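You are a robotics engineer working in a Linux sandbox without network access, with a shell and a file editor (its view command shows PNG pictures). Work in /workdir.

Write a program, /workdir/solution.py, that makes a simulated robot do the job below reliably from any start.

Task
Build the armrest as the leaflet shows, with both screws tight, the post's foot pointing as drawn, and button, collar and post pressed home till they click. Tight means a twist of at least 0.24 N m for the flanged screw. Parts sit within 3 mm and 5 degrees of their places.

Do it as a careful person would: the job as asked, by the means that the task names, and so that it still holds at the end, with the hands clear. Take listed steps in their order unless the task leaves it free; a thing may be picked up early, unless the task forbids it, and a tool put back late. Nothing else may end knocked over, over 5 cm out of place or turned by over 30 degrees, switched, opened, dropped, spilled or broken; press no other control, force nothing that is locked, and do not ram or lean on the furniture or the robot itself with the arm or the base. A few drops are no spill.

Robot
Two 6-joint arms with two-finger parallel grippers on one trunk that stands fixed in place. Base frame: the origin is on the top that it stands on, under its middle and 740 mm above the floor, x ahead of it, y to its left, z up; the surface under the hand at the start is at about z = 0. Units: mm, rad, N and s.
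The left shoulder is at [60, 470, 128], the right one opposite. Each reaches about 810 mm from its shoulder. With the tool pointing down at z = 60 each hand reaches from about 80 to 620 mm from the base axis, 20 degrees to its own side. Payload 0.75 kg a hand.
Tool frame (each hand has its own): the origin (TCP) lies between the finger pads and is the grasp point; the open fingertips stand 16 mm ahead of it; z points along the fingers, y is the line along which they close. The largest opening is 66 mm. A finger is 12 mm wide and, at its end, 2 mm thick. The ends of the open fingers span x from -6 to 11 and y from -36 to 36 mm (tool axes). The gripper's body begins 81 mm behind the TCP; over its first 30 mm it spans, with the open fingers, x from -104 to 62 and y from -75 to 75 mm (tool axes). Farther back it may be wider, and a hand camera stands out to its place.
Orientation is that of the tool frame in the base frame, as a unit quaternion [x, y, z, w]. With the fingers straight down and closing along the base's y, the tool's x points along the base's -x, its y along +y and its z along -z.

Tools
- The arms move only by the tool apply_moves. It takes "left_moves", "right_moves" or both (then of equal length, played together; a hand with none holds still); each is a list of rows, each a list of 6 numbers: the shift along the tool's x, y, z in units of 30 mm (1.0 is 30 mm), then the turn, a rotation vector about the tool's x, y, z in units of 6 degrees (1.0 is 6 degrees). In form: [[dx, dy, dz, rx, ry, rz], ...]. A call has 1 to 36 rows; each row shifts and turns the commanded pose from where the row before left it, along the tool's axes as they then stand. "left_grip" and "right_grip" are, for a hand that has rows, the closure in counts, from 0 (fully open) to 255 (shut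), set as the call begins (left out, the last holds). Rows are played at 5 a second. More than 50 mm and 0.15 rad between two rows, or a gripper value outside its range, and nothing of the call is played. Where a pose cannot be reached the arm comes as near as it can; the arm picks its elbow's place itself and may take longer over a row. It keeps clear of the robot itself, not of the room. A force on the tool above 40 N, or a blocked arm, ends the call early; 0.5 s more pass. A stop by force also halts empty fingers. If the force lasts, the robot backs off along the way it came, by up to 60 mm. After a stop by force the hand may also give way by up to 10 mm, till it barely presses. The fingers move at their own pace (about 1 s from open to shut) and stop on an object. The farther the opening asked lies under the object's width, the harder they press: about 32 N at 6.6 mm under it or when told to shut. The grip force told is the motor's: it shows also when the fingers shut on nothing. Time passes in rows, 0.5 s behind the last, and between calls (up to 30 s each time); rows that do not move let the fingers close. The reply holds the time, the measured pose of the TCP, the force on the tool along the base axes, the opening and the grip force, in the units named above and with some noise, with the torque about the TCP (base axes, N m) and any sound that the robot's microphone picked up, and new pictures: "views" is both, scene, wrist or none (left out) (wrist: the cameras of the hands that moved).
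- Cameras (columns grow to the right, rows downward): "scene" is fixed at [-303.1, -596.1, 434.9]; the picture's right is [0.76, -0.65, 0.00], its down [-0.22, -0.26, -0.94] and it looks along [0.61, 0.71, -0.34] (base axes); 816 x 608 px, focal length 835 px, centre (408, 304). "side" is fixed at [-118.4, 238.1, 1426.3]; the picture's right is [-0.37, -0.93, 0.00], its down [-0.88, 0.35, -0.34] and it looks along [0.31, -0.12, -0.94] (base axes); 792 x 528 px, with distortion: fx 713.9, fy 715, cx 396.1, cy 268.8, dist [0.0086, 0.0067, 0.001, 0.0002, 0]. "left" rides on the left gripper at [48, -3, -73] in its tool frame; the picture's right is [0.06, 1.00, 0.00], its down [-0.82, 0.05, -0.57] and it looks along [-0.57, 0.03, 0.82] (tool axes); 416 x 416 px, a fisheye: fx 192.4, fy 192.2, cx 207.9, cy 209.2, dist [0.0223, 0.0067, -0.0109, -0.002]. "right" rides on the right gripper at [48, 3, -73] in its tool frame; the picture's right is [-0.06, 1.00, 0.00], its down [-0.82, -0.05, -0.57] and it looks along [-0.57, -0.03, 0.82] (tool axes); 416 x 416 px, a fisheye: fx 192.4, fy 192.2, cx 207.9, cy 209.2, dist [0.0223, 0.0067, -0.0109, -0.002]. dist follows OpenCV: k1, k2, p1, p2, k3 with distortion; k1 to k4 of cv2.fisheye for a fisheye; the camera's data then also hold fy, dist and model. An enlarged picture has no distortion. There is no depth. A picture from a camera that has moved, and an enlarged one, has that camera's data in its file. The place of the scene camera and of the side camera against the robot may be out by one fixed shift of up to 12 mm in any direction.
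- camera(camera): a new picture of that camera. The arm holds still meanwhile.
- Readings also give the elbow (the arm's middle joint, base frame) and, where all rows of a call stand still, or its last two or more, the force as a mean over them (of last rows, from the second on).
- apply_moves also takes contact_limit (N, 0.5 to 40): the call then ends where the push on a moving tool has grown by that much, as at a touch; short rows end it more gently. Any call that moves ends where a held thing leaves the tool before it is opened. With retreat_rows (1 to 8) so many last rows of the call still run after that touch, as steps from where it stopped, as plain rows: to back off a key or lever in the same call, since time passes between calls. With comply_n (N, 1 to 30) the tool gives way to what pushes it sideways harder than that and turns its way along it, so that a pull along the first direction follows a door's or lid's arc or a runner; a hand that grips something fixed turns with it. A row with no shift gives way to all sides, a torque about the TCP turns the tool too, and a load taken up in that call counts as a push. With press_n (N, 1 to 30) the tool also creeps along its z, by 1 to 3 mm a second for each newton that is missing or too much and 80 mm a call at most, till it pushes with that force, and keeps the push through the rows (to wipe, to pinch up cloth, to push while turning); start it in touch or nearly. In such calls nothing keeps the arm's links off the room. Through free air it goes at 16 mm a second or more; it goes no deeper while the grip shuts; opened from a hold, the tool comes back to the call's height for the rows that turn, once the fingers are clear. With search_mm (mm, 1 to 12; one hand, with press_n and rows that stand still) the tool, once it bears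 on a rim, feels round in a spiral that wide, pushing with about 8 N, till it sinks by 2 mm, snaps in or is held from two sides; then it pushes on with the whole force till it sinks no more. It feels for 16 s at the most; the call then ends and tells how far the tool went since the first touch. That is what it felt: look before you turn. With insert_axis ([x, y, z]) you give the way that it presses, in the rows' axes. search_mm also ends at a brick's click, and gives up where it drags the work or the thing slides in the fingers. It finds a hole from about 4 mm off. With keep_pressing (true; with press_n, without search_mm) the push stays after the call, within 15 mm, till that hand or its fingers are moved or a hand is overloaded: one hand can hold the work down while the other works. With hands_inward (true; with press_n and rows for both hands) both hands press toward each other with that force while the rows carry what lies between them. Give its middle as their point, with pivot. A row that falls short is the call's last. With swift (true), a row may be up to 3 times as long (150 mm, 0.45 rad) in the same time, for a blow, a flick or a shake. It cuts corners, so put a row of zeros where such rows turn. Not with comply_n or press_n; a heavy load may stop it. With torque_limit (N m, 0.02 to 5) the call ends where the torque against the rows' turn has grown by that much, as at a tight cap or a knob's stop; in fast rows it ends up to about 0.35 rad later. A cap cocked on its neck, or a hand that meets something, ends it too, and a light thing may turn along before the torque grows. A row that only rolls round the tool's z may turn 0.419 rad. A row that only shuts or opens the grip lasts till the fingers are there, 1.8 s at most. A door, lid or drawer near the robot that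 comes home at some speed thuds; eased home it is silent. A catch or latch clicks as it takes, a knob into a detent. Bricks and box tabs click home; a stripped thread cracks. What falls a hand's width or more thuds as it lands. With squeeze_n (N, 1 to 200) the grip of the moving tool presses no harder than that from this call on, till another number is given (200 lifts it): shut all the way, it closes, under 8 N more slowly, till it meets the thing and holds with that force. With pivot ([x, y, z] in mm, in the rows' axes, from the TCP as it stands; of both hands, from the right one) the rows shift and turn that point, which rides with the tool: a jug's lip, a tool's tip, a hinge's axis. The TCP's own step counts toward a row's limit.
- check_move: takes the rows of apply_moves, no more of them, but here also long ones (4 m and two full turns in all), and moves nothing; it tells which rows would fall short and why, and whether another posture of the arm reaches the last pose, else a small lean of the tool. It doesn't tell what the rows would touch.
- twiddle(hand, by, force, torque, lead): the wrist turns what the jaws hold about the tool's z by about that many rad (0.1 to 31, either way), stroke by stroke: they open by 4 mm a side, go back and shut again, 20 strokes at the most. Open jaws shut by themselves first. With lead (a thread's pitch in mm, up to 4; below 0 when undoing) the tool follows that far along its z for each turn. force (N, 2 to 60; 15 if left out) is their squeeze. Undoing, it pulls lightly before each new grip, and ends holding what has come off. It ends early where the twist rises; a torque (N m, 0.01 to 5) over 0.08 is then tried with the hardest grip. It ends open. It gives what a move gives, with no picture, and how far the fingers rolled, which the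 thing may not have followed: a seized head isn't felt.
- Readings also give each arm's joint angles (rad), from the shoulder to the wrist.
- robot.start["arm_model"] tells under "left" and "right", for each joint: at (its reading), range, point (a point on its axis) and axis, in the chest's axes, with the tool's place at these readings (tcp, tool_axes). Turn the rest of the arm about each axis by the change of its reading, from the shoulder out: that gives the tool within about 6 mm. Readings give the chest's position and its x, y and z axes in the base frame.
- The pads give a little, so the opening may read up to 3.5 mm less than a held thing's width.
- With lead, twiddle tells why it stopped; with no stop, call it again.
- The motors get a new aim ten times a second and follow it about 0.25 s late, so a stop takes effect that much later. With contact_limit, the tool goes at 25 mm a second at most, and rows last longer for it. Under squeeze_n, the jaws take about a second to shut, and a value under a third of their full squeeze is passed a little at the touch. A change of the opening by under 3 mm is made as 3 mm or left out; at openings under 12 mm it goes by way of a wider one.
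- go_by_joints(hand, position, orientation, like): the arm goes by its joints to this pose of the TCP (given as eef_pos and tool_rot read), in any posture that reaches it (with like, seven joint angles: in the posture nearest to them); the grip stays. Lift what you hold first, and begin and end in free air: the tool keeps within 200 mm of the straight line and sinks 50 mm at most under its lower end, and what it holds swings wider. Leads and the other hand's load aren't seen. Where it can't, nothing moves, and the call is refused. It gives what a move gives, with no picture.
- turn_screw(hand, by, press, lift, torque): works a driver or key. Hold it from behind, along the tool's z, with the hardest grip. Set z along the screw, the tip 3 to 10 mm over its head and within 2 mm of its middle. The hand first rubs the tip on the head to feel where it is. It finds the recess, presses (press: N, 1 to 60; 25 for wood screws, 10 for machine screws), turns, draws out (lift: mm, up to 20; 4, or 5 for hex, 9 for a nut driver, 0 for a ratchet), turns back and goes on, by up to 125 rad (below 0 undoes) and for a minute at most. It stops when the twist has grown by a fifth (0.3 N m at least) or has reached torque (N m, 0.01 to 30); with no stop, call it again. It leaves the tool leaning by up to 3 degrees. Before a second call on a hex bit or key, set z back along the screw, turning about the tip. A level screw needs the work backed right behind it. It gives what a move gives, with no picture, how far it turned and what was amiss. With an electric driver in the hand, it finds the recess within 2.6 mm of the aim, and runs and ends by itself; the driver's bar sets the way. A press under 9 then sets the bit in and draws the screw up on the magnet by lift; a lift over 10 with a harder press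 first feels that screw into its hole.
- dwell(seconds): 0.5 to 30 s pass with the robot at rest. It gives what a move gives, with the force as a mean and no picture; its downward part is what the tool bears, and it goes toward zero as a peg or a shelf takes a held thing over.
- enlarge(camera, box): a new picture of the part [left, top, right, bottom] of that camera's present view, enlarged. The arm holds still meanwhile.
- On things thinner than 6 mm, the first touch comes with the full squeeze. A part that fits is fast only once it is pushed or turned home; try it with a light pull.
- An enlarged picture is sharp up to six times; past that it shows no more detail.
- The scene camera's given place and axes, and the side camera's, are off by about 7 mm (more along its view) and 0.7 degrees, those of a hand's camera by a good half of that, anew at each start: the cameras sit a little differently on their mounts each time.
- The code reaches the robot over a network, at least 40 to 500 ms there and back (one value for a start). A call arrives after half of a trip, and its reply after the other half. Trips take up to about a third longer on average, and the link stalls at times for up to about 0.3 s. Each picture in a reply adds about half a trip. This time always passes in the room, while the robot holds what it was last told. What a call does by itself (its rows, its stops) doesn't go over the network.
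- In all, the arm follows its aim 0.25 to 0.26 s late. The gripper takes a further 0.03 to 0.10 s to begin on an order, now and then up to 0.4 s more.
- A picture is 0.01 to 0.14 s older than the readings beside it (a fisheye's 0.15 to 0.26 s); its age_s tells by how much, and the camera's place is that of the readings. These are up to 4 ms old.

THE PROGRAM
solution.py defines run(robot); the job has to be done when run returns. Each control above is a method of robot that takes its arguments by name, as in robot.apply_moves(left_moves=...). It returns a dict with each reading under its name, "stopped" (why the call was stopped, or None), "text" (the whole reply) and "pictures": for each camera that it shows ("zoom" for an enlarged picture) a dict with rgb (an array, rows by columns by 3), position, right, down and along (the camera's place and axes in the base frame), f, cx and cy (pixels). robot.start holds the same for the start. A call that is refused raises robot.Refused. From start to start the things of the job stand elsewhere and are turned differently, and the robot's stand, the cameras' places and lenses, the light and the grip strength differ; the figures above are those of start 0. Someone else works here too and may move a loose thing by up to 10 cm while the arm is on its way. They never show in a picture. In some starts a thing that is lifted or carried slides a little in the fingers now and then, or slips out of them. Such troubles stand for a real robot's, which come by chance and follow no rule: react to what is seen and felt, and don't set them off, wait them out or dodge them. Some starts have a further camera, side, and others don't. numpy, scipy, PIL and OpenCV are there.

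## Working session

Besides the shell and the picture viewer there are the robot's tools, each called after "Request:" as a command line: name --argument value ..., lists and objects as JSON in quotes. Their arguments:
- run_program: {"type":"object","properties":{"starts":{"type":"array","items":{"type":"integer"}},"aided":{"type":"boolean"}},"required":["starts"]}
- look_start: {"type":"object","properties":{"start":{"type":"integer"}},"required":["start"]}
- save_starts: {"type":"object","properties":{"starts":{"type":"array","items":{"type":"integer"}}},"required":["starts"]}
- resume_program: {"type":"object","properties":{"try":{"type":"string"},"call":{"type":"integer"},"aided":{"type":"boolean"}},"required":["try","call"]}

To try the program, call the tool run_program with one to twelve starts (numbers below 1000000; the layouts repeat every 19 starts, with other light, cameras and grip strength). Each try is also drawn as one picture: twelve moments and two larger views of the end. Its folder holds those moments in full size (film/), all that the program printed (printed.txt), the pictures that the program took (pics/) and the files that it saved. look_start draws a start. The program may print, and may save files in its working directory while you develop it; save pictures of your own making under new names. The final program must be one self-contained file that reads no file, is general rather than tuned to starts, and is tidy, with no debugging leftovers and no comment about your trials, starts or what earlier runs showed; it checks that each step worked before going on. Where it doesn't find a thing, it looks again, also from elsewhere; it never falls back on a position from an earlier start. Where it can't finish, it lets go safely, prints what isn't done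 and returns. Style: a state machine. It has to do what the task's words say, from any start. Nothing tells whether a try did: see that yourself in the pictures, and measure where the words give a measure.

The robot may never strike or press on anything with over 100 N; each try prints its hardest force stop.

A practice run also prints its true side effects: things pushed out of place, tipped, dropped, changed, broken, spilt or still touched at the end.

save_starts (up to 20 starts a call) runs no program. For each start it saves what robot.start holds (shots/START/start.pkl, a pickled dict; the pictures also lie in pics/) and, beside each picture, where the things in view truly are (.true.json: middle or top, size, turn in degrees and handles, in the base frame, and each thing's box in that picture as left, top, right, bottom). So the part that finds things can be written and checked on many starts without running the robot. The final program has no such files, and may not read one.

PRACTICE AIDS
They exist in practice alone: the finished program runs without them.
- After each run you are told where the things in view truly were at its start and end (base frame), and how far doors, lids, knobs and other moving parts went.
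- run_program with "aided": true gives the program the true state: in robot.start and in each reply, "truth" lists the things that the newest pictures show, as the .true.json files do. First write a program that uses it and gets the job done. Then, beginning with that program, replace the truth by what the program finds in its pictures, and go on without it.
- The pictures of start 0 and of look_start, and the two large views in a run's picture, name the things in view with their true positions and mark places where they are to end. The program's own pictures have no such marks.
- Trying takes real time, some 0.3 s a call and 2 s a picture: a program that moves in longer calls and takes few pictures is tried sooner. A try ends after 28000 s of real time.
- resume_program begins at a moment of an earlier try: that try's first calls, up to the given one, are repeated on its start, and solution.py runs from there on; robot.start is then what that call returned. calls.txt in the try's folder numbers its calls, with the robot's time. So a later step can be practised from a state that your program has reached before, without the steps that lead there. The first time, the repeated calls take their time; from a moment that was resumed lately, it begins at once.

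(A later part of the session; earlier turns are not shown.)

```bash
cd /workdir; cat dev/m_parts.py; cat dev/m_stock.py
```

```text
from m_shapes import *


# ---------------------------------------------------------------------------
# The parts: how each can be held, and how it can rest on the bench
# ---------------------------------------------------------------------------
class Grasp:
    """The tool's pose in a part's frame, with the width that the fingers close on.

    The fingertips stand `aside` of the point. With a `ledge`, they sink by that much more, till they rest on the part."""

    def __init__(self, point, axes, width, bite, cost, aside=0.0, ledge=0.0):
        self.point, self.width, self.cost, self.ledge = vec(*point), width, cost, ledge
        self.tool = pose(self.point - axes @ (TIP - (aside, 0, bite)), axes)

    def slid_to(self, hold):
        """This grasp as it has become, with the part at `hold` in the tool's frame."""
        grasp = copy.copy(self)
        grasp.tool = inv(hold)
        return grasp

    def least_cost(self, place):
        """What speaks against this grasp of a part in this place: chiefly how far the tool leans."""
        return self.cost + (math.degrees(math.acos(np.clip(-place[2, :3] @ self.tool[:3, 2], -1, 1))) / 25) ** 2


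def pinches(point, width, bite, tilts, across=(EY, -EY), toward=-EZ, cost=0.0, asides=(0,)):
    """Grasps whose fingertips pass a point by `bite`, coming along `toward` or tilted from it."""
    return [Grasp(point, frame(about(y, tilt) @ toward, y), width, bite, cost, aside)
            for y in across for tilt in tilts for aside in asides]


class Kind:
    """What is known of a sort of thing.

    `marks` are points inside it, by the colour that it has there. `rests` are the ways in which it lies still,
    the usual one first, and `topples` those from which it falls into one of them. A large thing is looked
    for at the heights `levels`, and may lean by about `lean` degrees. `pushes` hold the fingertips just over
    its top, and `in_hand` is its shape with the edges stressed that matter while it is held. A `ragged`
    outline does not tell how far off the thing is. `gleams` are points of bright steel on its top, and a
    `key` is the small shape by which alone its ends differ; turned by `flip` it looks much the same from afar.
    It has its `weight` in newtons, and the shoulder lifts it up to the load `reach`."""

    def __init__(self, name, shape, marks=None, grasps=(), rests=(), turns=1, reversible=False, topples=(), levels=(),
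                 lean=1.5, pushes=(), in_hand=None, ragged=False, gleams=None, key=None, flip=None, weight=0.0, reach=0.93):
        self.name, self.shape, self.marks, self.grasps, self.round = name, shape, marks, grasps, turns > 2
        self.levels, self.lean, self.pushes, self.in_hand = levels, lean, pushes, in_hand or shape
        self.ragged, self.gleams, self.key, self.flip, self.weight, self.reach = ragged, gleams, key, flip, weight, reach
        rims = [(x + r * c, y + r * s, z) for x, y, z0, z1, r0, r1, _ in shape.limbs
                for z, r in np.linspace((z0, r0), (z1, r1), 2 + int((z1 - z0) / 9)) for c, s in ((1, 0), (0, 1), (-1, 0), (0, -1))]
        points = np.r_[shape.rows[:, :3], np.reshape(rims, (-1, 3)), np.zeros((int(not len(shape.rows)), 3))]
        self.points = points[::len(points) // 120 + 1]
        self.middle = (points.min(0) + points.max(0)) / 2
        self.radius = np.linalg.norm(points - self.middle, axis=1).max()
        self.twins = [pose(R=about(EZ, 360 * k / turns)) for k in range(turns)]
        if reversible:
            self.twins += [pose(2 * self.middle[2] * EZ, about(EX, 180)) @ twin for twin in self.twins]
        self.rests, self.topples = ([pose(vec(*-(R @ self.middle)[:2], -(points @ R[2]).min()), R) for R in turned]
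                                    for turned in (rests, topples))

    def alike(self, T):
        """All poses that look the same as this one."""
        return [T @ twin for twin in self.twins]

    def nearest(self, T, wanted):
        """The pose that looks the same as T and is turned least from the wanted one."""
        best = max(self.alike(T), key=lambda option: np.sum(option[:3, :3] * wanted[:3, :3]))
        if self.round:
            best[:3, :3] = turn_onto(wanted[:3, 2], best[:3, 2]) @ wanted[:3, :3]
        return best

    def lowest(self, T):
        return apply(T, self.points)[:, 2].min()

    def resting(self, T):
        """The pose near T in which the thing lies flat on a known level, or T if it seems propped."""
        ups = [(rest @ twin)[2, :3] for rest in self.rests for twin in self.twins]
        if self.round:
            ups = [about(EZ, heading(T[2]) - heading(up)) @ up for up in ups]
        up = T[:3, :3] @ max(ups, key=lambda up: up @ T[2, :3])
        middle = apply(T, self.middle)
        flat = pose(middle, turn_onto(up, EZ)) @ pose(-middle) @ T
        drop = min((level - self.lowest(flat) for level in LEVELS), key=abs)
        return shifted(flat, drop * EZ) if abs(drop) < 5 and angle(up, EZ) < (12 if self.radius < 20 else 5.5) else T


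class Thing:
    def __init__(self, kind, T=None, fixed=False):
        self.kind, self.T = kind, T
        self.fixed = fixed          # whether it is furniture, or part of the armrest by now
        self.last = None            # where it was before it got lost
        self.daring = 0             # by how many steps the margins are cut, since no hand can take it otherwise

    @property
    def middle(self):
        return apply(self.T, self.kind.middle)

    def balls(self):
        return np.c_[apply(self.T, self.kind.points), np.zeros(len(self.kind.points))]

    def lose(self):
        if self.T is not None:
            self.last, self.T = self.middle, None


def tipped(*degrees, axis=EX):
    return [about(axis, d) for d in degrees]


def lattice(xs, ys, zs):
    return np.stack(np.meshgrid(xs, ys, zs, indexing="ij"), -1).reshape(-1, 3).astype(float)


def hoop(radius, zs, count=6):
    return np.array([about(EZ, 360 * k / count) @ (radius, 0, z) for k in range(count) for z in zs])


def edgewise(along, roll):
    """A grasp of the plate where it leans on a long edge: the tool is rolled against it and just passes that edge."""
    sine, cosine = abs(math.sin(math.radians(roll))), math.cos(math.radians(roll))
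    return Grasp((along, 0, 2), about(EX, roll) @ DOWN, 48 * cosine + 4 * sine, 24 * sine + 0.3, 12 + abs(roll) / 2 + abs(along) / 8)


ALONG = (0, 9, -9, 16, -16, 23, -23, 35, -35, 50, -50, 65, -65, 80, -80, 94, -94)
STEEP = (0, 10, -10, 20, -20, 30, -30, 40, -40, 48, -48, 60, -60)
ALL_ROUND = STEEP + (75, -75, 90, -90, 105, -105, 120, -120, 135, -135, 150, -150, 180)

PLATE = Kind(
    "plate", strap_shape(2.0, 4, 102, 24), {"pale": lattice((-98, -69, -41, -14, 14, 41, 69, 98), (-18, 18), 2)},
    pinches((0, 0, 2), 48, 4.5, STEEP[:7], (EY,)) + pinches((0, 0, 2), 48, 3, STEEP[:7], (EY,), cost=2)
    + pinches((0, 0, 2), 48, 0.6, (0,), (EY,), cost=4)
    + [grasp for along in ALONG[1:] for bite in (3, 0.6)
       for grasp in pinches((along, 0, 2), 48, bite, STEEP[:5:2], (EY,), cost=8 + 2.4 * abs(along) ** 0.5 - bite)]
    + [edgewise(along, roll) for along in ALONG[:1] + ALONG[7:] for roll in (14, -14, 26, -26)],
    tipped(0), 2, reversible=True, topples=tipped(14, 26), levels=(22, 0, 12, PAD_TOP, STUD_TOP))
SLEEVE = Kind(
    "sleeve", sleeve_shape(),
    {"dark": np.r_[lattice((-94, -70, -40, 40, 70, 94), (-15, 15), 5), lattice((-19, 19), (-9, 9), (50, 92))]},
    pinches((0, 0, 70), 31.2, 4, STEEP) + pinches((0, 0, 78), 31.2, 4, ALL_ROUND[13:19], cost=4)
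    + pinches((0, 0, 70), 51.2, 4, STEEP[5:], (EX, -EX), cost=3) + pinches((0, 0, 55), 51.2, 4, ALL_ROUND[13:21], (EX, -EX), cost=4)
    + pinches((0, 0, 85), 51.2, -6, ALL_ROUND[11:19], (EX, -EX), cost=7),
    tipped(0, 93.4, -93.4) + tipped(129, -129, axis=EY), levels=(0, 12, 22, 42, STUD_TOP), key=boss_shape())
SCREW = Kind(
    "screw", screw_shape(), {"grey": np.r_[hoop(8, [12.5]), lattice(0, 0, (2, 7, 15))]},
    pinches((0, 0, 12.6), 20, 3.6, STEEP, (EY,)) + pinches((0, 0, 5), 5.7, 2.5, (130, -135, 150, -150, 165, -165, 180), (EY,))
    + pinches((0, 0, 12.6), 20, 3.2, STEEP[:5], (EY,), cost=4, asides=(3, -3)) + [Grasp((0, 0, 14.5), DOWN, 10.8, 0, 25, ledge=1.5)]
    + pinches((0, 0, 12.6), 20, 2.5, ALL_ROUND[11:19], (EY,), cost=3),
    tipped(0, 58, 180), 24, topples=tipped(85), gleams=hoop(8.5, [13], 20))
SPRING = Kind(
    "spring", spring_shape(), {"coiled": hoop(3.8, (2, 9, 17, 24), 4)},
    pinches((0, 0, 18), 11, 2.5, ALL_ROUND[:17], (EY,)) + pinches((0, 0, 18), 11, 0.5, STEEP[7:], (EY,), cost=1)
    + pinches((0, 0, 20), 11, 2.5, STEEP[:3], (EY,), cost=4, asides=(2.5, -2.5)),
    tipped(0, 90), 24, reversible=True, ragged=True, gleams=np.r_[hoop(5.2, [25.5], 20), hoop(4.2, [25.5], 20)])
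BUTTON = Kind(
    "button", button_shape(), {"orange": hoop(11, (3, 19))},
    pinches((0, 0, 12), 27, 4, ALL_ROUND, (EY,)), tipped(0, 180, 90), 24, pushes=pinches((0, 0, 26), 6, 0, STEEP[:7], (EY,)))
COLLAR = Kind(
    "collar", collar_shape(), {"grey": np.r_[lattice((-26, 26), (-15, 0, 15), (3, 15)), lattice((-9, 9), (-16, 16), (3, 15))]},
    pinches((0, 0, 9), 38.4, 4, ALL_ROUND, (EY,)) + pinches((0, 0, 9), 58.4, 4, ALL_ROUND, (EX,), cost=2)
    + pinches((0, 0, 15), 38.4, 2, STEEP[:9], (EY,), cost=6) + pinches((0, 0, 15), 58.4, 2, STEEP[:9], (EX,), cost=8),
    tipped(0, 180, 90) + tipped(90, axis=EY), 2, lean=3, pushes=pinches((0, 0, 21), 30, 0, STEEP[:7], (EY,)))
POST = Kind(
    "post", post_shape(), {"black": np.r_[lattice((-10, 10), 0, np.linspace(10, 144, 7)), lattice((-12, 12), (25, 50, 76), 152.5)]},
    [grasp for height, tilts, cost in ((122, (-17, -8, -28), 0), (111, (-17, -28), 1.5), (95, (0, 17, -17), 1),
                                       (70, (0, 17, -17), 3), (45, (0, 17, -17, 30, -30), 6))
     for s in (1, -1) for grasp in pinches((0, 0, height), 20, 8, tilts, (s * EY,), -s * EX, cost)]
    + [grasp for height in (105, 85) for grasp in pinches((0, 0, height), 40, 6, (30, -30, 48, -48), (EX, -EX), -EY, 8)],
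    tipped(88.5, -88.5, axis=EY) + tipped(89, 180), levels=(0, 14, 40), lean=6, weight=4.0, reach=1.025,
    pushes=pinches((0, 0, 159), 24, 0, STEEP[:9], (EX, -EX)), flip=pose(R=about(EZ, 180)))
DRIVING = [grasp for height, bite, cost in ((170, 9, 0), (170, 5, 1), (155, 7, 1.5))
           for grasp in pinches((0, 0, height), 33.2, bite, (-20,), (EY,), -EX, cost)]
DRIVER = Kind(
    "screwdriver", driver_shape(),
    {"yellow": lattice(0, (-7, 7), (108, 116, 190, 196)), "black": lattice(0, (-9, 9), (135, 155, 175)),
     "grey": lattice(0, 0, (30, 60, 85))},
    DRIVING + [grasp for height, width in ((188, 34), (160, 33), (135, 29), (110, 27))
               for grasp in pinches((0, 0, height), width, 5, (0, 30, -30), (EY,), -EX, 2)],
    tipped(-88.5, axis=EY), 24, levels=(0, 14, 40), in_hand=driver_shape(0.3, 0.6, 1, 4), flip=pose(304 * EZ, about(EX, 180)))
LEAFLET = Kind(
    "leaflet", leaflet_shape(),
    {"white": np.r_[lattice(2, np.linspace(-203, 203, 9), 5), lattice(20, (-203, 203), 40)],
     "bench": np.r_[lattice(-9, np.linspace(-203, 203, 9), 0), lattice((0, 15), (-222, 222), 0)]}, rests=tipped(0))
PAD = Kind("pad", studs_shape())
STAND = Kind("stand", stand_shape())
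from m_move import *


# ---------------------------------------------------------------------------
# Taking stock: finding the jig, the leaflet and every loose thing
# ---------------------------------------------------------------------------
class Finder(Mover):
    # Rounds of points to look at from afar, in the jig's frame, each with the hand's turn.
    OUTLOOKS = ([(-170, -130, 15), (130, -140, 70), (-170, 130, 15), (130, 140, 70)],
                [(0, -330, 40), (150, -20, 40), (-200, -260, -30), (-190, 0, 60), (0, 330, 40)])

    def find_fixtures(self, pictures):
        """Lays the jig's frame by the given pictures, then ties both hands to it. Returns their wide views."""
        fits = {name: find_jig(View(picture), self.jig_shape) for name, picture in pictures.items()}
        most = max(fit.count for fit in fits.values())
        fits = {name: fit for name, fit in fits.items() if fit.share > 0.5 and fit.count > 0.3 * most}
        if self.jig is None:
            if not fits:
                raise Trouble("the pad is not to be seen")
            trust = [1 if name in self.lens else 20 for name in fits]
            yaw = np.average([heading(fit.T[:3, 0]) for fit in fits.values()], weights=trust)
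            self.jig = pose(np.mean([fit.p for fit in fits.values()], 0) * (1, 1, 0), about(EZ, yaw))
            self.pad.T = self.jig.copy()
        views = [self.tie(hand) for hand in sorted(self.hands, key=lambda hand: apart(hand.T, self.jig)[0])]
        self.find_leaflet(views)
        return views

    def tie(self, hand):
        """Ties a hand to the jig, from where it stands or else from over the jig. Returns its wide view."""
        side = np.sign(hand.chain.shoulder[1])
        for attempt in range(4):
            if attempt or math.dist(hand.T[:2, 3], self.jig[:2, 3]) > 240:
                over = pose(apply(self.jig, (-50, side * (130 - 20 * attempt), 235)), about(EZ, -12 * side * attempt) @ DOWN)
                self.travel(hand, hand.joints_for(over, Planner.POSTURE))
            hand.pause(opening=Hand.OPEN)
            if (hand.calibrate_mount() or attempt > 1) and self.look(hand, (apply(self.jig, (-20, 0, 10)), 170)):
                return hand.views[0]
        raise Trouble(f"the {hand.side} hand does not see the jig")

    def find_leaflet(self, views):
        """The leaflet's stand is the one tall thing near the work."""
        self.leaflet.T = None
        sights = [self.sight(view) for view in views]
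        places = level_grid(self.jig[0, 3] + np.arange(90, 280, 5), np.arange(-520, 100, 5), 0).reshape(-1, 3)
        for T in propose(sights, LEAFLET, LEAFLET.rests[0], places, range(-20, 21, 2))[:1]:
            fit = fit_shape(views, LEAFLET.shape, T, spread((8, 8, 0.5), (0.3, 0.3, 3)), self.screens(), (8, 5, 3))
            self.note("leaflet", None, fit.p, fit.share, likeness(sights, LEAFLET.marks, fit.T[:3, :3], fit.p[None])[0])
            if likeness(sights, LEAFLET.marks, fit.T[:3, :3], fit.p[None])[0] > 0.5:
                self.leaflet.T = fit.T
                return
        raise Trouble("the leaflet is not to be seen")

    def missing(self):
        return [thing for thing in self.things if thing.T is None]

    def search(self, views=()):
        """Looks for all missing things: first where they last were, then all over the bench."""
        views, tried = list(views), []
        rounds = [[(thing.last * (1, 1, 0), turn) for thing in self.missing() if thing.last is not None for turn in (10, 80)]]
        rounds += [[(apply(self.jig, (x, y, 0)), turn) for x, y, turn in outlooks] for outlooks in self.OUTLOOKS]
        for outlooks in rounds:
            if outlooks and self.missing():
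                for point, turn in outlooks:
                    hand = self.glance(point, 290, turn)
                    views += hand.views[:1] if hand else []
                for thing in self.missing():
                    if thing.kind.levels and views:
                        self.spot_large(thing, views)
                self.spot_small(views, tried)

    def spot_large(self, thing, views):
        sights, best = [self.sight(view) for view in views], Fit(np.eye(4))
        for k, level in enumerate(thing.kind.levels):
            if best.score < (1.8 if thing.last is not None else 1.6 if k == 1 else 1.3):
                places = level_grid(np.arange(90, self.jig[0, 3] + 350, 6), np.arange(-500, 560, 6), level).reshape(-1, 3)
                fits = recognise(sights, thing.kind, places, self.screens())
                fits = [fit for fit in fits if np.all(apply(inv(self.jig) @ fit.T, thing.kind.middle)[:2] < (320, 490))]
                best = max(fits + [best], key=lambda fit: fit.score)
        if thing.kind.flip is not None and best.score > 0:
            start = thing.kind.resting(best.T @ thing.kind.flip)
            prior = spread((6, 6, 1.5), (1.5, 1.5, 5), offset=start[:3, :3] @ thing.kind.middle)
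            other = best_fit(views, thing.kind.shape, start, prior, self.screens())
            best = max(best, scored(sights, thing.kind, other), key=lambda fit: fit.score)
        best = self.propped(sights, thing, best)
        self.note("large", None, thing, best)
        if best.score > 1.1:
            thing.T = thing.kind.resting(best.T)

    def propped(self, sights, thing, fit):
        """The fit itself, or a clearly better one of a large part that was lost and may have come to lean on something."""
        kind, views = thing.kind, [sight.view for sight in sights]
        if not kind.levels or kind.round or thing.last is None or not 0 < fit.share < 0.86:
            return fit
        foot = vec(*apply(fit.T, kind.middle)[:2], kind.lowest(fit.T))
        leans = [np.eye(3)] + [about(about(EZ, way) @ EX, 20) for way in range(0, 360, 60)]
        fits = [best_fit(views, kind.shape, start, spread((14, 14, 5), (9, 9, 8), offset=foot - start[:3, 3]), self.screens(thing))
                for start in (pose(foot + 10 * EZ, lean) @ pose(-foot) @ fit.T for lean in leans)]
        other = max((scored(sights, kind, other) for other in fits), key=lambda other: other.score)
        self.note("propped", None, thing, other)
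        return other if other.score > max(scored(sights, kind, fit).score, 1.35) and other.share > fit.share + 0.06 else fit

    def spot_small(self, views, tried):
        """Goes to the patches that most views agree on and sees what they are."""
        for _ in range(9):
            if all(thing.kind.levels for thing in self.missing()):
                return
            patches = [(*middle, min(1, area / 120), k) for k, view in enumerate(views)
                       for middle, area in self.sight(view).patches()
                       if area < 6000 and all(np.linalg.norm(middle - spot) > 24 for spot in tried)]
            if not patches:
                return
            points, weights, owners = np.split(np.array(patches), (3, 4), 1)
            near = (np.linalg.norm(points[:, None] - points, axis=2) < 20) * weights.T
            support = sum((near * (owners.T == k)).max(1) for k in range(len(views)))
            if support.max() < 0.6:
                return
            tried.append(np.average(points, 0, near[support.argmax()]))
            self.examine(tried[-1], views, min(support.max(), 4))

    def examine(self, spot, views, support):
        """Tells from close by, and if need be from several sides, which small part lies at a spot, and how."""
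        loose = [thing for thing in self.things if not thing.fixed and not thing.kind.levels]
        places = footings(self.jig_shape, self.jig, spot, 34, 2)
        for thing in (self.plate, self.sleeve):
            if thing.fixed:
                tops = footings(thing.kind.shape, thing.T, spot, 34, 2)
                places = np.r_[places, tops[tops[:, 2] > 0]]
        sights, options, ranked = [], [], []
        for turn in (70, -10, 130):
            hand = self.glance(spot, 190, turn, 28)
            if hand is None:
                continue
            views.append(hand.views[0])
            sights.append(self.sight(hand.views[-1]))
            for kind in dict.fromkeys(thing.kind for thing in loose):
                fits = recognise(sights[-1:], kind, places, self.screens(), range(0, 360, 15))
                options += [(kind, rest, fit.T) for rest, fit in enumerate(fits) if fit.score > 0.45]
            ranked = sorted(((self.weigh(sights, kind, T) + 0.15 * (rest == 0), kind.name, rest, k)
                             for k, (kind, rest, T) in enumerate(options)), reverse=True)
            self.note("examine", hand, spot, support, [(name, rest, round(score, 2)) for score, name, rest, _ in ranked[:4]], [(options[k][0], options[k][2]) for *_, k in ranked[:1]])
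            if not ranked or ranked[0][0] < 0.6:
                return
            rival = next((option[0] for option in ranked if option[1:3] != ranked[0][1:3]), 0)
            if ranked[0][0] > 1.9 - 0.5 * len(sights) and ranked[0][0] - rival > 0.35 / len(sights) ** 2:
                break
        if ranked and ranked[0][0] + 0.15 * support > 1.3:
            kind, _, T = options[ranked[0][3]]
            thing = min((thing for thing in loose if thing.kind is kind),
                        key=lambda thing: -1 if thing.T is None else np.linalg.norm(thing.middle - spot))
            if thing.T is None or ranked[0][0] > 1.6:
                thing.T = T

    def weigh(self, sights, kind, T):
        """The mean score of a pose over pictures that may each be a little off."""
        prior = spread((2.5, 2.5, 1), (kind.lean, kind.lean, 4))
        fits = [fit_shape([sight.view], kind.shape, T, prior, self.screens(), (9, 6, 4, 2.5)) for sight in sights]
        return np.mean([scored([sight], kind, fit).score for sight, fit in zip(sights, fits)])

    def find_studs(self):
        """Measures just where the pad's studs stand, if need be from a second side."""
        for turn in (20, 70):
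            hand = self.glance(apply(self.pad.T, (0, 0, STUD_TOP)), 210, turn)
            if hand:
                for y in (STUD, -STUD):
                    hand.picture(apply(self.pad.T, (0, y, 45)), 18)
                if self.refit(hand, self.pad, 2.5):
                    return
```

```bash
cd /workdir; cat dev/m_skill.py; cat dev/m_plan.py
```

```text
from m_stock import *


# ---------------------------------------------------------------------------
# Handling: taking a part, turning it over if need be, putting it down
# ---------------------------------------------------------------------------
class Handler(Finder):
    SNUG = (4, 2.5)         # how far each finger opens where a part is let go

    def inspect(self, hand, thing):
        """Measures a loose thing from where the hand stands; tells whether it is still there."""
        kind = thing.kind
        self.look(hand, (thing.middle, kind.radius + 16))
        sights, fits = [self.sight(hand.views[-1], thing)], []
        aloft = np.all(np.abs(apply(inv(self.jig), thing.middle) - (0, 0, PAD_TOP + 100)) < (45, 125, 100))     # on the pad
        for start in [thing.T] if kind.flip is None else [thing.T, thing.T @ kind.flip]:
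            lean = max(kind.lean, 4 * aloft)
            prior = spread((8, 8, 0.7 * lean), (lean, lean, 8), offset=start[:3, :3] @ kind.middle)
            fits.append(scored(sights, kind, self.match(hand, thing, start if aloft else kind.resting(start), prior)))
        fit = self.propped(sights, thing, max(fits, key=lambda fit: fit.score))
        self.note("inspect", hand, thing, fit)
        if fit.score > (0.55 if aloft else 1.1 if kind.levels else 0.75):
            thing.T = fit.T
            self.turned_round(hand, thing)
        else:
            thing.lose()
        return thing.T is not None

    def turned_round(self, hand, thing, least=-math.inf):
        """Whether a part's key shows better at its other end, and by the `least` evidence; if so, its pose is put right."""
        key, screens, evidence = thing.kind.key, self.screens(thing), []
        poses = [thing.T, thing.T @ pose(R=about(EZ, 180))]
        for T in poses if key else ():
            view = hand.picture(apply(T, key.rows[:, :3].mean(0)), 26)
            hand.views.remove(view)
            share = fit_shape([view], key, T, spread(1, 0.2), screens, (9, 5, 3)).share
            evidence.append((share - 0.4) * len(seen_edges(view, key, T, screens)[0]))
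            self.note("key", hand, share, evidence[-1])
        if key and evidence[1] > max(evidence[0] + 8, least):
            thing.T = poses[1]
        return thing.T is poses[1]

    def measure_hold(self, hand):
        """Measures how the part sits in the fingers, from the present pictures; it may have slid or swung."""
        T, thing = hand.T, hand.held
        place, pinch = T @ hand.hold, apply(T @ hand.hold, hand.source.grasp.point)
        lever = pinch - place[:3, 3]
        prior = spread((2, 0.8, 2), (2, 2 if thing.kind.ragged else 5, 2), T[:3, :3], lever) + hand.felt * spread((99, 99, 0.3), 99)
        if thing.kind.ragged:
            prior += spread((99, 99, 0.2), 99, frame(pinch - (T @ hand.mount)[:3, 3], T[:3, 1]), lever)
        fit = self.match(hand, thing, place, prior)
        starts = [shifted(place, -slide * EZ) for slide in (7, 14, 21) if fit.share < 0.75 and slide < thing.kind.radius / 3]
        starts += [pose(pinch, about(T[:3, 1], swing)) @ pose(-pinch) @ place for swing in (0, 20, -20) if fit.share < 0.6]
        for start in starts:
            other = self.match(hand, thing, start, spread((4, 0.8, 4), (3, 9, 3), T[:3, :3], lever))
            fit = other if other.share > fit.share + 0.12 and other.count > 0.8 * fit.count else fit
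        self.note("hold", hand, thing, fit)
        if fit.share > 0.35:
            hand.hold = inv(T) @ fit.T
        return fit.share > 0.35

    def held_reversed(self, hand):
        """Whether the wide picture shows the held part turned by its flip; if so, its hold is put right."""
        kind, place = hand.held.kind, self.where(hand.held)
        if kind.flip is None:
            return False
        right, wrong = (fit_shape(hand.views[:1], kind.shape, T, spread(1.5, 1), self.screens(hand.held), (6, 4, 2.5))
                        for T in (place, place @ kind.flip))
        self.note("way round", hand, right.share, right.count, wrong.share, wrong.count)
        if wrong.share < right.share + 0.15 or wrong.count < right.count:
            return False
        hand.hold = hand.hold @ kind.flip
        return True

    def tool_for(self, hand, place):
        """The tool's pose that puts the held part at a place."""
        return hand.held.kind.nearest(place, hand.T @ hand.hold) @ inv(hand.hold)

    # -- taking --------------------------------------------------------------
    def fetch(self, thing, offers):
        """Takes a thing with one of the grasps that `offers` lists, with their costs, for each hand."""
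        for _ in range(9):
            if thing.T is None:
                self.search()
            if thing.T is None:
                hidden = thing.last is None or (self.post.T is not None and math.dist(thing.last, self.post.middle) < 110)
                if not (hidden and self.move_aside(self.post)):
                    raise Trouble(f"the {thing.kind.name} is nowhere to be seen")
                continue
            if any(self.burdens(other, thing) and self.move_aside(other, thing) for other in self.loose(but=thing)):
                continue
            take = self.best_take(thing, thing.T, offers)
            if take is None:
                self.rearrange(thing, offers)
            elif self.pick(thing, take):
                return take.hand
        raise Trouble(f"the {thing.kind.name} could not be taken")

    def loose(self, but):
        return [thing for thing in self.things if thing is not but and not thing.fixed and thing.T is not None]

    def burdens(self, other, thing):
        """Whether lifting a thing would lift the other one too."""
        room, balls = Room([(other.kind.shape, other.T)]), thing.balls()
        lifted = min(room.clearance(balls + (0, 0, height, 0)) for height in range(6, 41, 3))
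        return lifted < np.clip(room.clearance(balls), 0, 3) - 2.5

    def best_take(self, thing, place, offers, **options):
        takes = [Planner(self, hand, thing).cheapest(costs, thing.kind.alike(place), **options) for hand, costs in offers.items()]
        return min((take for take in takes if take), key=lambda take: take.cost, default=None)

    def pick(self, thing, stance):
        """Tells whether the thing is in the hand; if not, where it lies has been measured anew."""
        hand, grasp = stance.hand, stance.grasp
        self.note("pick", hand, thing.kind.name, grasp.width, angle(stance.T[:3, 2], -EZ), stance.cost, stance.opening)
        self.attempt = stance
        self.travel(hand, stance.backed, stance.opening)
        if not self.inspect(hand, thing):
            return False
        place = thing.kind.nearest(thing.T, stance.place)
        T = place @ grasp.tool
        if (max(apart(T, stance.T)) > 12 or hand.line(T) is None or hand.joints_for(shifted(T, 28 * EZ)) is None
                or min(Planner(self, hand, thing).elbow_room(T, stance.opening, place, stance.berth)) < -1.2 - 0.8 * thing.daring):
            return False
        hand.move(T @ pose(-16 * EZ))
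        hand.settle(T @ pose(-16 * EZ), TIP, 1.8, 2, within=4)
        hand.move(T, 6)
        hand.settle(T, TIP, 1.0, 1.5, within=1.0)
        if grasp.ledge:
            hand.lower(apply(T, TIP)[2] - grasp.ledge - 1.5, TIP, 4)
        self.note("at grasp", hand, gap(hand.T @ pose(TIP), T @ pose(TIP))[:3], hand.force)
        hand.pause(opening=0, squeeze_n=200)
        hand.pause()
        self.note("closed", hand, hand.opening, hand.squeeze, grasp.width)
        if abs(hand.opening - grasp.width + 1.5) > 4:
            hand.pause(opening=stance.opening)
            hand.back_off(Stance.BACK)
            hand.mishaps[grasp] += 1
            thing.lose()
            return False
        stance.place, stance.T, hold = place, T, inv(hand.T) @ place
        if thing is self.driver and self.home is None:
            self.home = place
        hand.held, hand.hold, hand.source, hand.felt = thing, shifted(hold, -apply(hold, grasp.point)[1] * EY), stance, False
        thing.daring = 0
        if hand.burden(hand.q) > Hand.LIFTS:
            hand.glide(Planner(self, hand).hoist(), 9, free=False)
        else:
            hand.move(shifted(hand.T, 28 * EZ), 8)
        if not self.still_holds(hand):
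            raise Trouble(f"the {thing.kind.name} slipped out of the fingers")
        return True

    def still_holds(self, hand):
        """Whether the fingers still have their part; if not, it counts as lost."""
        if hand.held and hand.opening < 2:
            hand.held.T = self.where(hand.held)
            hand.held.lose()
            hand.held = None
        return hand.held is not None

    # -- putting down ----------------------------------------------------------
    def release(self, hand, opening):
        hand.held.T, hand.held = self.where(hand.held), None
        hand.pause(opening=opening)
        hand.back_off(Stance.BACK)

    def put(self, stance):
        """Sets the held thing down gently in this stance."""
        def droop(T):
            return max(0, thing.kind.lowest(stance.place) - thing.kind.lowest(T @ hand.hold))

        hand, thing = stance.hand, stance.hand.held
        self.travel(hand, hand.sunk(-droop(stance.T), TIP, stance.lifted))
        self.look(hand, (apply(self.where(thing), thing.kind.middle), thing.kind.radius + 14))
        self.measure_hold(hand)
        T = self.tool_for(hand, stance.place)
        fingers = placed_balls(T, hand_balls(stance.opening))
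        T = shifted(T, max(0, 1 - (fingers[:, 2] - fingers[:, 3]).min()) * EZ)
        if max(apart(T, stance.T)) > 30 or hand.line(shifted(T, 8 * EZ)) is None or hand.joints_for(T) is None:
            T = shifted(stance.T, droop(stance.T) * EZ)
        hand.move(hand.over(T, TIP, 9), 6)
        hand.lower(apply(T, TIP)[2], TIP, 5)
        self.note("put", hand, thing.kind.name, apply(hand.T, TIP) - apply(T, TIP), hand.force)
        self.release(hand, stance.opening)
        thing.lose()

    def let_go(self, hand):
        """The last resort: lowers the held thing where the hand is till it touches, and opens."""
        thing = hand.held
        for _ in range(30):
            if not hand.touching and thing.kind.lowest(self.where(thing)) > 1:
                hand.glide([hand.sunk(8, TIP)], 4, free=False)
        self.release(hand, hand.opening + 9)
        thing.lose()

    def free_spots(self, thing, crews, shun=None):
        """Roomy spots on the bench, the handiest first. A hand of each crew reaches them; none is near the thing to shun."""
        room = Planner(self, self.hands[0], thing).room
        grid = level_grid(np.arange(110, 560, 15), np.arange(-420, 421, 15), 0).reshape(-1, 3)
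        free = room.distances(grid + 10 * EZ, slice(None)).min(0)
        worth = np.minimum(free, thing.kind.radius + 45) - 0.04 * np.linalg.norm(grid - thing.middle, axis=1)
        worth[free < 0.4 * thing.kind.radius + 22] = -np.inf
        for crew in crews:
            worth -= np.min([hand.chain.strain(grid) for hand in crew], 0)
        if shun:
            worth[Room([(shun.kind.shape, shun.T)]).distances(grid, slice(None)).min(0) < thing.kind.radius + 85] = -np.inf
        for _ in range(14):
            if np.isfinite(worth.max()):
                spot = grid[worth.argmax()]
                worth[np.linalg.norm(grid - spot, axis=1) < 55] = -np.inf
                yield spot

    def placings(self, thing, spot):
        """The poses in which a thing can be let go on a spot, each with the pose that it then rests in."""
        kind, room = thing.kind, Planner(self, self.hands[0], thing).room
        for start in kind.rests + kind.topples:
            rest = max(kind.rests, key=lambda rest: np.sum(rest[:3, :3] * start[:3, :3]))
            for yaw in [0] if kind.round and abs(start[2, 2]) > 0.99 else range(0, 360, 30):
                spin = pose(spot, about(EZ, yaw))
                if room.clearance(Thing(kind, spin @ start).balls(), 20) > 12:
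                    yield spin @ start, spin @ rest

    def plan_shift(self, thing, start, offers=None, shun=None, shifts=1):
        """Cost and stances of taking a thing from `start` to a free spot, or None.

        With `offers`, one of those grasps is to suit the thing after so many shifts."""
        planners = [Planner(self, hand, thing) for hand in self.hands]
        takes = {planner: found for planner in planners if (found := planner.stances(thing.kind.alike(start)))}
        crews = [[planner.hand for planner in takes]]
        if offers and shifts == 1:
            crews.append([hand for hand in offers if offers[hand]])
        costs = {planner: {grasp: take.cost for grasp, take in found.items()} for planner, found in takes.items()}
        plans = []
        for count, spot in enumerate(self.free_spots(thing, crews, shun) if all(crews) else ()):
            for place, rest in self.placings(thing, spot):
                for planner, found in takes.items():
                    put = planner.cheapest(costs[planner], thing.kind.alike(place), plays=self.SNUG)
                    if put and shifts > 1:
                        if self.plan_shift(thing, rest, offers, shun):
                            return put.cost, found[put.grasp], put
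                    elif onward := put and (self.best_take(thing, rest, offers) if offers else put):
                        plans.append((put.cost + onward.cost + count / 2, found[put.grasp], put))
            if count >= 3 and (plans or shifts > 1):
                break
        return min(plans, key=lambda plan: plan[0], default=None)

    def shift(self, thing, plan):
        """Carries out such a plan. Things that lay close may have been propped, so they are looked for anew."""
        _, take, put = plan
        if self.pick(thing, take):
            near = Room([(thing.kind.shape, take.place)])
            self.put(put)
            for other in self.loose(but=thing):
                if near.clearance(other.balls()) < 4:
                    other.lose()
            self.search()

    def move_aside(self, thing, shun=None):
        """Tells whether there was a way to take a thing elsewhere."""
        plan = None if thing.fixed or thing.T is None else self.plan_shift(thing, thing.T, shun=shun)
        if plan:
            self.shift(thing, plan)
        return plan is not None

    def hinders(self, other, thing):
        """Whether a thing could be taken somehow if the other were not there."""
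        T, other.T = other.T, None
        free = self.best_take(thing, thing.T, {hand: dict.fromkeys(thing.kind.grasps, 0) for hand in self.hands})
        other.T = T
        return free is not None

    def rearrange(self, thing, offers, shun=None):
        """Lays a thing so that it can be taken as needed, or clears away the part that is in the way."""
        plan = self.plan_shift(thing, thing.T, offers, shun) or self.plan_shift(thing, thing.T, offers, shun, 2)
        if plan:
            self.shift(thing, plan)
            return
        gaps = {other: Room([(other.kind.shape, other.T)]).clearance(thing.balls(), 90) for other in self.loose(but=thing)}
        near = (other for other in sorted(gaps, key=gaps.get) if gaps[other] < 4 or (gaps[other] < 80 and self.hinders(other, thing)))
        if any(self.move_aside(other, thing) for other in near):
            return
        if thing.daring == 2:
            thing.lose()
            raise Trouble(f"no hand can take the {thing.kind.name} as it lies")
        thing.daring += 1

    def homes(self):
        """Poses that count as the screwdriver's place, in groups, the nearest first."""
        for far in (0, 12, 25):
            yield [T for way in range(0, 360, 45 if far else 360) for T in DRIVER.alike(shifted(self.home, far * about(EZ, way) @ EX))]

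    def put_back(self, hand):
        """Sets the held thing down: the screwdriver in its place, a part where it was taken or on a free spot."""
        thing, stance = hand.held, hand.source
        slid = max(apart(inv(hand.hold), stance.grasp.tool)) > 22
        grasp = stance.grasp.slid_to(hand.hold) if slid else stance.grasp
        if thing is self.driver:
            groups = self.homes()
        elif slid or thing.kind.lowest(stance.place) > 30:
            groups = ([T for place, _ in self.placings(thing, spot) for T in thing.kind.alike(place)]
                      for spot in self.free_spots(thing, [[hand]]))
        else:
            groups = ()
        puts = (Planner(self, hand, thing).cheapest({grasp: 0}, places, plays=self.SNUG) for places in groups)
        self.put(next((put for put in puts if put), stance))
from m_hand import *
from m_parts import *


# ---------------------------------------------------------------------------
# Planning: clearance, routes, and stances for taking and leaving parts
# ---------------------------------------------------------------------------
class Room:
    """The solids that one arm has to keep clear of."""

    def __init__(self, placed, balls=()):
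        solids = []
        for shape, T in placed:
            solids += [(apply(T, middle), T[:3, :3], half, False) for middle, half in shape.boxes]
            solids += [(apply(T, (x, y, (z0 + z1) / 2)), T[:3, :3], vec(r, r, (z1 - z0) / 2), True) for x, y, r, z0, z1 in shape.drums]
        solids += [(ball[:3], np.eye(3), np.full(3, ball[3]), True) for ball in balls]
        self.middles, self.axes, self.halves, self.drums = (np.array(column) for column in zip(*solids))

    def distances(self, points, chosen):
        local = np.abs((points[None] - self.middles[chosen, None]) @ self.axes[chosen])
        drums = self.drums[chosen]
        local[drums, :, 0] = np.hypot(local[drums, :, 0], local[drums, :, 1])
        local[drums, :, 1] = 0
        out = local - self.halves[chosen, None]
        return np.linalg.norm(np.maximum(out, 0), axis=2) + np.minimum(out.max(2), 0)

    def clearance(self, balls, far=60.0):
        """The least distance of any of the balls from any solid, up to `far`."""
        middle = balls[:, :3].mean(0)
        extent = (np.linalg.norm(balls[:, :3] - middle, axis=1) + balls[:, 3]).max()
        near = np.flatnonzero(self.distances(middle[None], slice(None))[:, 0] < extent + far)
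        return min(far, (self.distances(balls[:, :3], near) - balls[:, 3]).min()) if len(near) else far


def placed_balls(T, balls):
    return np.c_[apply(T, balls[:, :3]), balls[:, 3]]


def arm_balls(hand, q):
    """Balls along the upper arm and the forearm."""
    q = q + hand.calibration.bend(q)
    elbow, wrist = hand.chain.links(q)[:2]
    shoulder = hand.chain.shoulder
    corner = shoulder + 300 * (rot_z(q[0]) @ rot_y(q[1]))[:, 2]
    centres = np.r_[np.linspace(shoulder, corner, 6), np.linspace(elbow, wrist, 7)]
    return np.c_[centres + hand.calibration.x[9:12], (28, 28, 28, 35, 45, 56, 55, 40, 28, 28, 28, 28, 28)]


def limb_balls(hand):
    """Balls round an arm and its gripper as they stand now."""
    return np.r_[arm_balls(hand, hand.q), placed_balls(hand.T, hand_balls(66)[-21:])] + (0, 0, 0, 15)


class Stance:
    """One hand at one grasp of a part in one place: joints there, backed off, and lifted."""
    BACK = 42.0

    def __init__(self, hand, grasp, place, joints, opening, berth, cost):
        self.hand, self.grasp, self.place, self.opening, self.berth, self.cost = hand, grasp, place, opening, berth, cost
        self.q, self.backed, self.lifted = joints
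        self.T = place @ grasp.tool


class Planner:
    POSTURE = vec(0, 0.3, 1.3, 0, 1.5, 0)

    def __init__(self, cell, hand, thing=None):
        """Plans for this hand, with the thing it is about to move left out of the room."""
        self.cell, self.hand, self.thing = cell, hand, thing
        self.daring = thing.daring if thing else 0
        placed = [(t.kind.shape, t.T) for t in cell.things if t.T is not None and t is not thing and t is not hand.held]
        self.solids = placed + [(cell.jig_shape, cell.jig), (cell.wall_shape, cell.jig)]
        self.room = Room(self.solids)

    def joints(self, T, near=None):
        """Joint angles for a pose in the usual posture, well off the arm's limits."""
        hand = self.hand
        reach = T[:3, 3] - hand.chain.hand * T[:3, 2] - hand.chain.shoulder
        if np.linalg.norm(reach) > 640 or math.hypot(*reach[:2]) < 120 or math.hypot(*(T[:3, 3] - hand.chain.shoulder)[:2]) < 170:
            return None
        q = hand.joints_for(T, self.POSTURE if near is None else near, 0.12)
        if q is None or q[4] < 0.3 or abs(q[3]) > 2.3 or self.stretch(q) > 599 + 1.5 * self.daring:
            return None
        return q

    def stretch(self, q):
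        return np.linalg.norm(self.hand.chain.links(q + self.hand.calibration.bend(q))[1] - self.hand.chain.shoulder)

    def stance(self, grasp, place, lift=30.0, plays=(7, 5, 3.5)):
        """The stance for this grasp and place if the hand has room for it, else None."""
        T = place @ grasp.tool
        if T[2, 2] > (0.1 if T[2, 3] > 50 else -0.5) or abs(T[2, 1]) > 0.52:
            return None
        joints = []
        for goal in (T, T @ pose(-Stance.BACK * EZ), shifted(T, lift * EZ)):
            joints.append(self.joints(goal, joints[0] if joints else None))
            if joints[-1] is None or np.abs(joints[-1] - joints[0]).max() > 1.0:
                return None
        kind = self.thing.kind
        spare = kind.reach - max(self.hand.burden(q, kind, inv(grasp.tool)) for q in joints[::2])
        if spare < -0.04 * self.daring or self.room.clearance(arm_balls(self.hand, joints[0])) < 5:
            return None
        plays, room = (2.0,) if grasp.ledge else plays, 0
        for play, berth in [(play, 7) for play in plays] + [(plays[-1], 3.5)]:
            if berth < 7 and room < -3.5:
                break
            opening = min(Hand.OPEN, round(grasp.width + 2 * play))
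            low, room = self.elbow_room(T, opening, place, berth)
            if min(low, room) > -0.8 * self.daring:
                stretch = max(self.stretch(q) for q in joints)
                cost = (grasp.least_cost(place) + (max(0, stretch - 560) / 25) ** 2 + 6 * max(0, 1 - spare / 0.08)
                        + (plays[0] - play) / 2 + 1.5 * max(0, 1 - room / 8) + 2 * max(0, 1.5 - low) + 4 * (7 - berth)
                        + max(0, abs(joints[0][5]) - 2.2) + 2 * max(0, 0.7 - joints[0][4]) + self.hand.mishaps[grasp])
                return Stance(self.hand, grasp, place, joints, opening, berth, cost)
        return None

    def elbow_room(self, T, opening, place, berth):
        """What the gripper has to spare on its way into a grasp: over the bench, and from the things round about.

        Its body keeps a `berth` from them, its fingers less."""
        balls = hand_balls(opening)
        low = (apply(T, balls[:, :3])[:, 2] - balls[:, 3] - np.interp(balls[:, 2], (-80, -20, 16), (12, 4, 0))).min()
        if low < -2:
            return low, -math.inf
        margins = np.interp(balls[:, 2], (-80, -20, 16), (berth, 3, 1))
        balls = np.c_[balls[:, :3], balls[:, 3] + margins]
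        swept = np.vstack([placed_balls(T @ pose(-back * EZ), balls) for back in (0, 12, 28)])
        room = self.room.clearance(swept, 10)
        return low, room if room < -2 or Room([(self.thing.kind.shape, place)]).clearance(swept, 10) > 0 else -2

    def cheapest(self, offers, places, **options):
        """The best stance at any of the places, or None. `offers` tells what each grasp costs elsewhere."""
        pairs = [(extra + grasp.least_cost(place), grasp, place) for grasp, extra in offers.items() for place in places]
        best = None
        for least, grasp, place in sorted(pairs, key=lambda pair: pair[0]):
            if best and least > best.cost - 0.05:
                break
            stance = self.stance(grasp, place, **options)
            if stance:
                stance.cost += offers[grasp]
                best = stance if not best or stance.cost < best.cost else best
        return best

    def stances(self, places, **options):
        """The cheapest stance for each grasp that has one."""
        found = {grasp: self.cheapest({grasp: 0}, places, **options) for grasp in self.thing.kind.grasps}
        return {grasp: stance for grasp, stance in found.items() if stance}

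    def vantage(self, point, far, turn, slant=14):
        """Joint angles from which the camera sees a point `slant` off the tool's axis, the hand turned by about `turn`."""
        hand = self.hand
        outward = about(EZ, heading(point - hand.chain.shoulder))
        options = itertools.product((0, 15, 30, 45, -15), (0, 30, -30, 70, -70))
        for lean, swing in sorted(options, key=lambda option: math.hypot(2 * option[0], option[1])):
            R = outward @ about(EY, -lean) @ about(EZ, turn + swing) @ DOWN
            T = pose(point - R @ (hand.mount[:3, 3] + far * about(EY, -slant) @ EZ), R)
            q = self.joints(T)
            if q is not None and self.margin(q, hand.balls(Hand.OPEN), self.room) > 18:
                return q
        return None

    # -- routes ------------------------------------------------------------
    def margin(self, q, balls, room):
        """Clearance of the hand, its load and the arm; the bench counts half."""
        moved = placed_balls(self.hand.calibration.forward(q), balls)
        return min(room.clearance(moved, 35), room.clearance(arm_balls(self.hand, q), 35) + 10, (moved[:, 2] - moved[:, 3]).min() / 2)

    def raised(self, q, height):
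        """The same pose higher up, drawn in toward the shoulder where the reach asks for it."""
        T = self.hand.calibration.forward(q)
        inward = unit((self.hand.chain.shoulder - T[:3, 3]) * (1, 1, 0))
        for pull in (0, 0.25, 0.5, 0.8):
            found = self.joints(shifted(T, height * (EZ + pull * inward)), q)
            if found is not None and np.abs(found - q).max() < 1.2:
                return found
        return None

    def hoist(self):
        """Joint angles that lift a load too heavy for the shoulder: the elbow raises it, then the wrist draws it in."""
        hand, path = self.hand, [self.hand.q]
        bent, (_, shoulder, elbow, _, wrist, _) = hand.q + hand.calibration.bend(hand.q), np.eye(6)
        for turn in np.linspace(0, min(0.32, bent[2] - hand.chain.crank - 0.15), 6)[1:]:
            rise = hand.chain.links(bent - turn * elbow)[1] - hand.chain.links(bent)[1]
            q = hand.joints_for(shifted(hand.T, rise), path[-1])
            if q is not None:
                path.append(q + (hand.q - q) * shoulder)
        while hand.burden(path[-1]) > Hand.LIFTS - 0.03 and path[-1][4] < 2:
            path.append(path[-1] + 0.08 * wrist)
        return path

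    def route(self, goal, opening):
        """Joint angles along a roomy way to the goal, or None."""
        hand, start = self.hand, self.hand.q
        balls = hand.balls(opening)
        room = Room(self.solids, limb_balls(self.cell.other(hand)))
        least = min(8, self.margin(start, balls, room) - 1.5, self.margin(goal, balls, room) - 1.5)
        legs = {}

        def leg(a, b):
            key = a.tobytes() + b.tobytes()
            if key not in legs:
                length = max(apart(hand.chain.forward(a), hand.chain.forward(b))[0], 200 * np.abs(b - a).max())
                path = np.linspace(a, b, int(length / 14) + 2)[1:]
                cost = length
                for q in path:
                    margin = self.margin(q, balls, room)
                    cost += length / len(path) * 12 * max(0, 1 - margin / 32) ** 2 if margin > least else math.inf
                    if cost == math.inf:
                        break
                legs[key] = (cost, list(path))
            return legs[key]

        def ends(q):
            return [[]] + [[up] for up in (self.raised(q, height) for height in (45, 100, 170)) if up is not None]

        firsts, lasts, best = ends(start), ends(goal), (math.inf, None)
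        detours = [[]] + [[self.POSTURE * (0, 1, 1, 1, 1, 0) + (start + goal) / 2 * (1, 0, 0, 0, 0, 1) - (0, back, 0, 0, -back, 0)]
                          for back in (0.1, 0.35, 0.6)]
        for detour in detours:
            for first in firsts:
                for last in lasts:
                    points = [start] + first + detour + last + [goal]
                    cost, path = 25.0 * len(points), []
                        if cost < best[0]:
                            cost, path = cost + leg(a, b)[0], path + leg(a, b)[1]
                    best = min(best, (cost, path), key=lambda option: option[0])
            if best[1] is not None:
                break
        return best[1]
```

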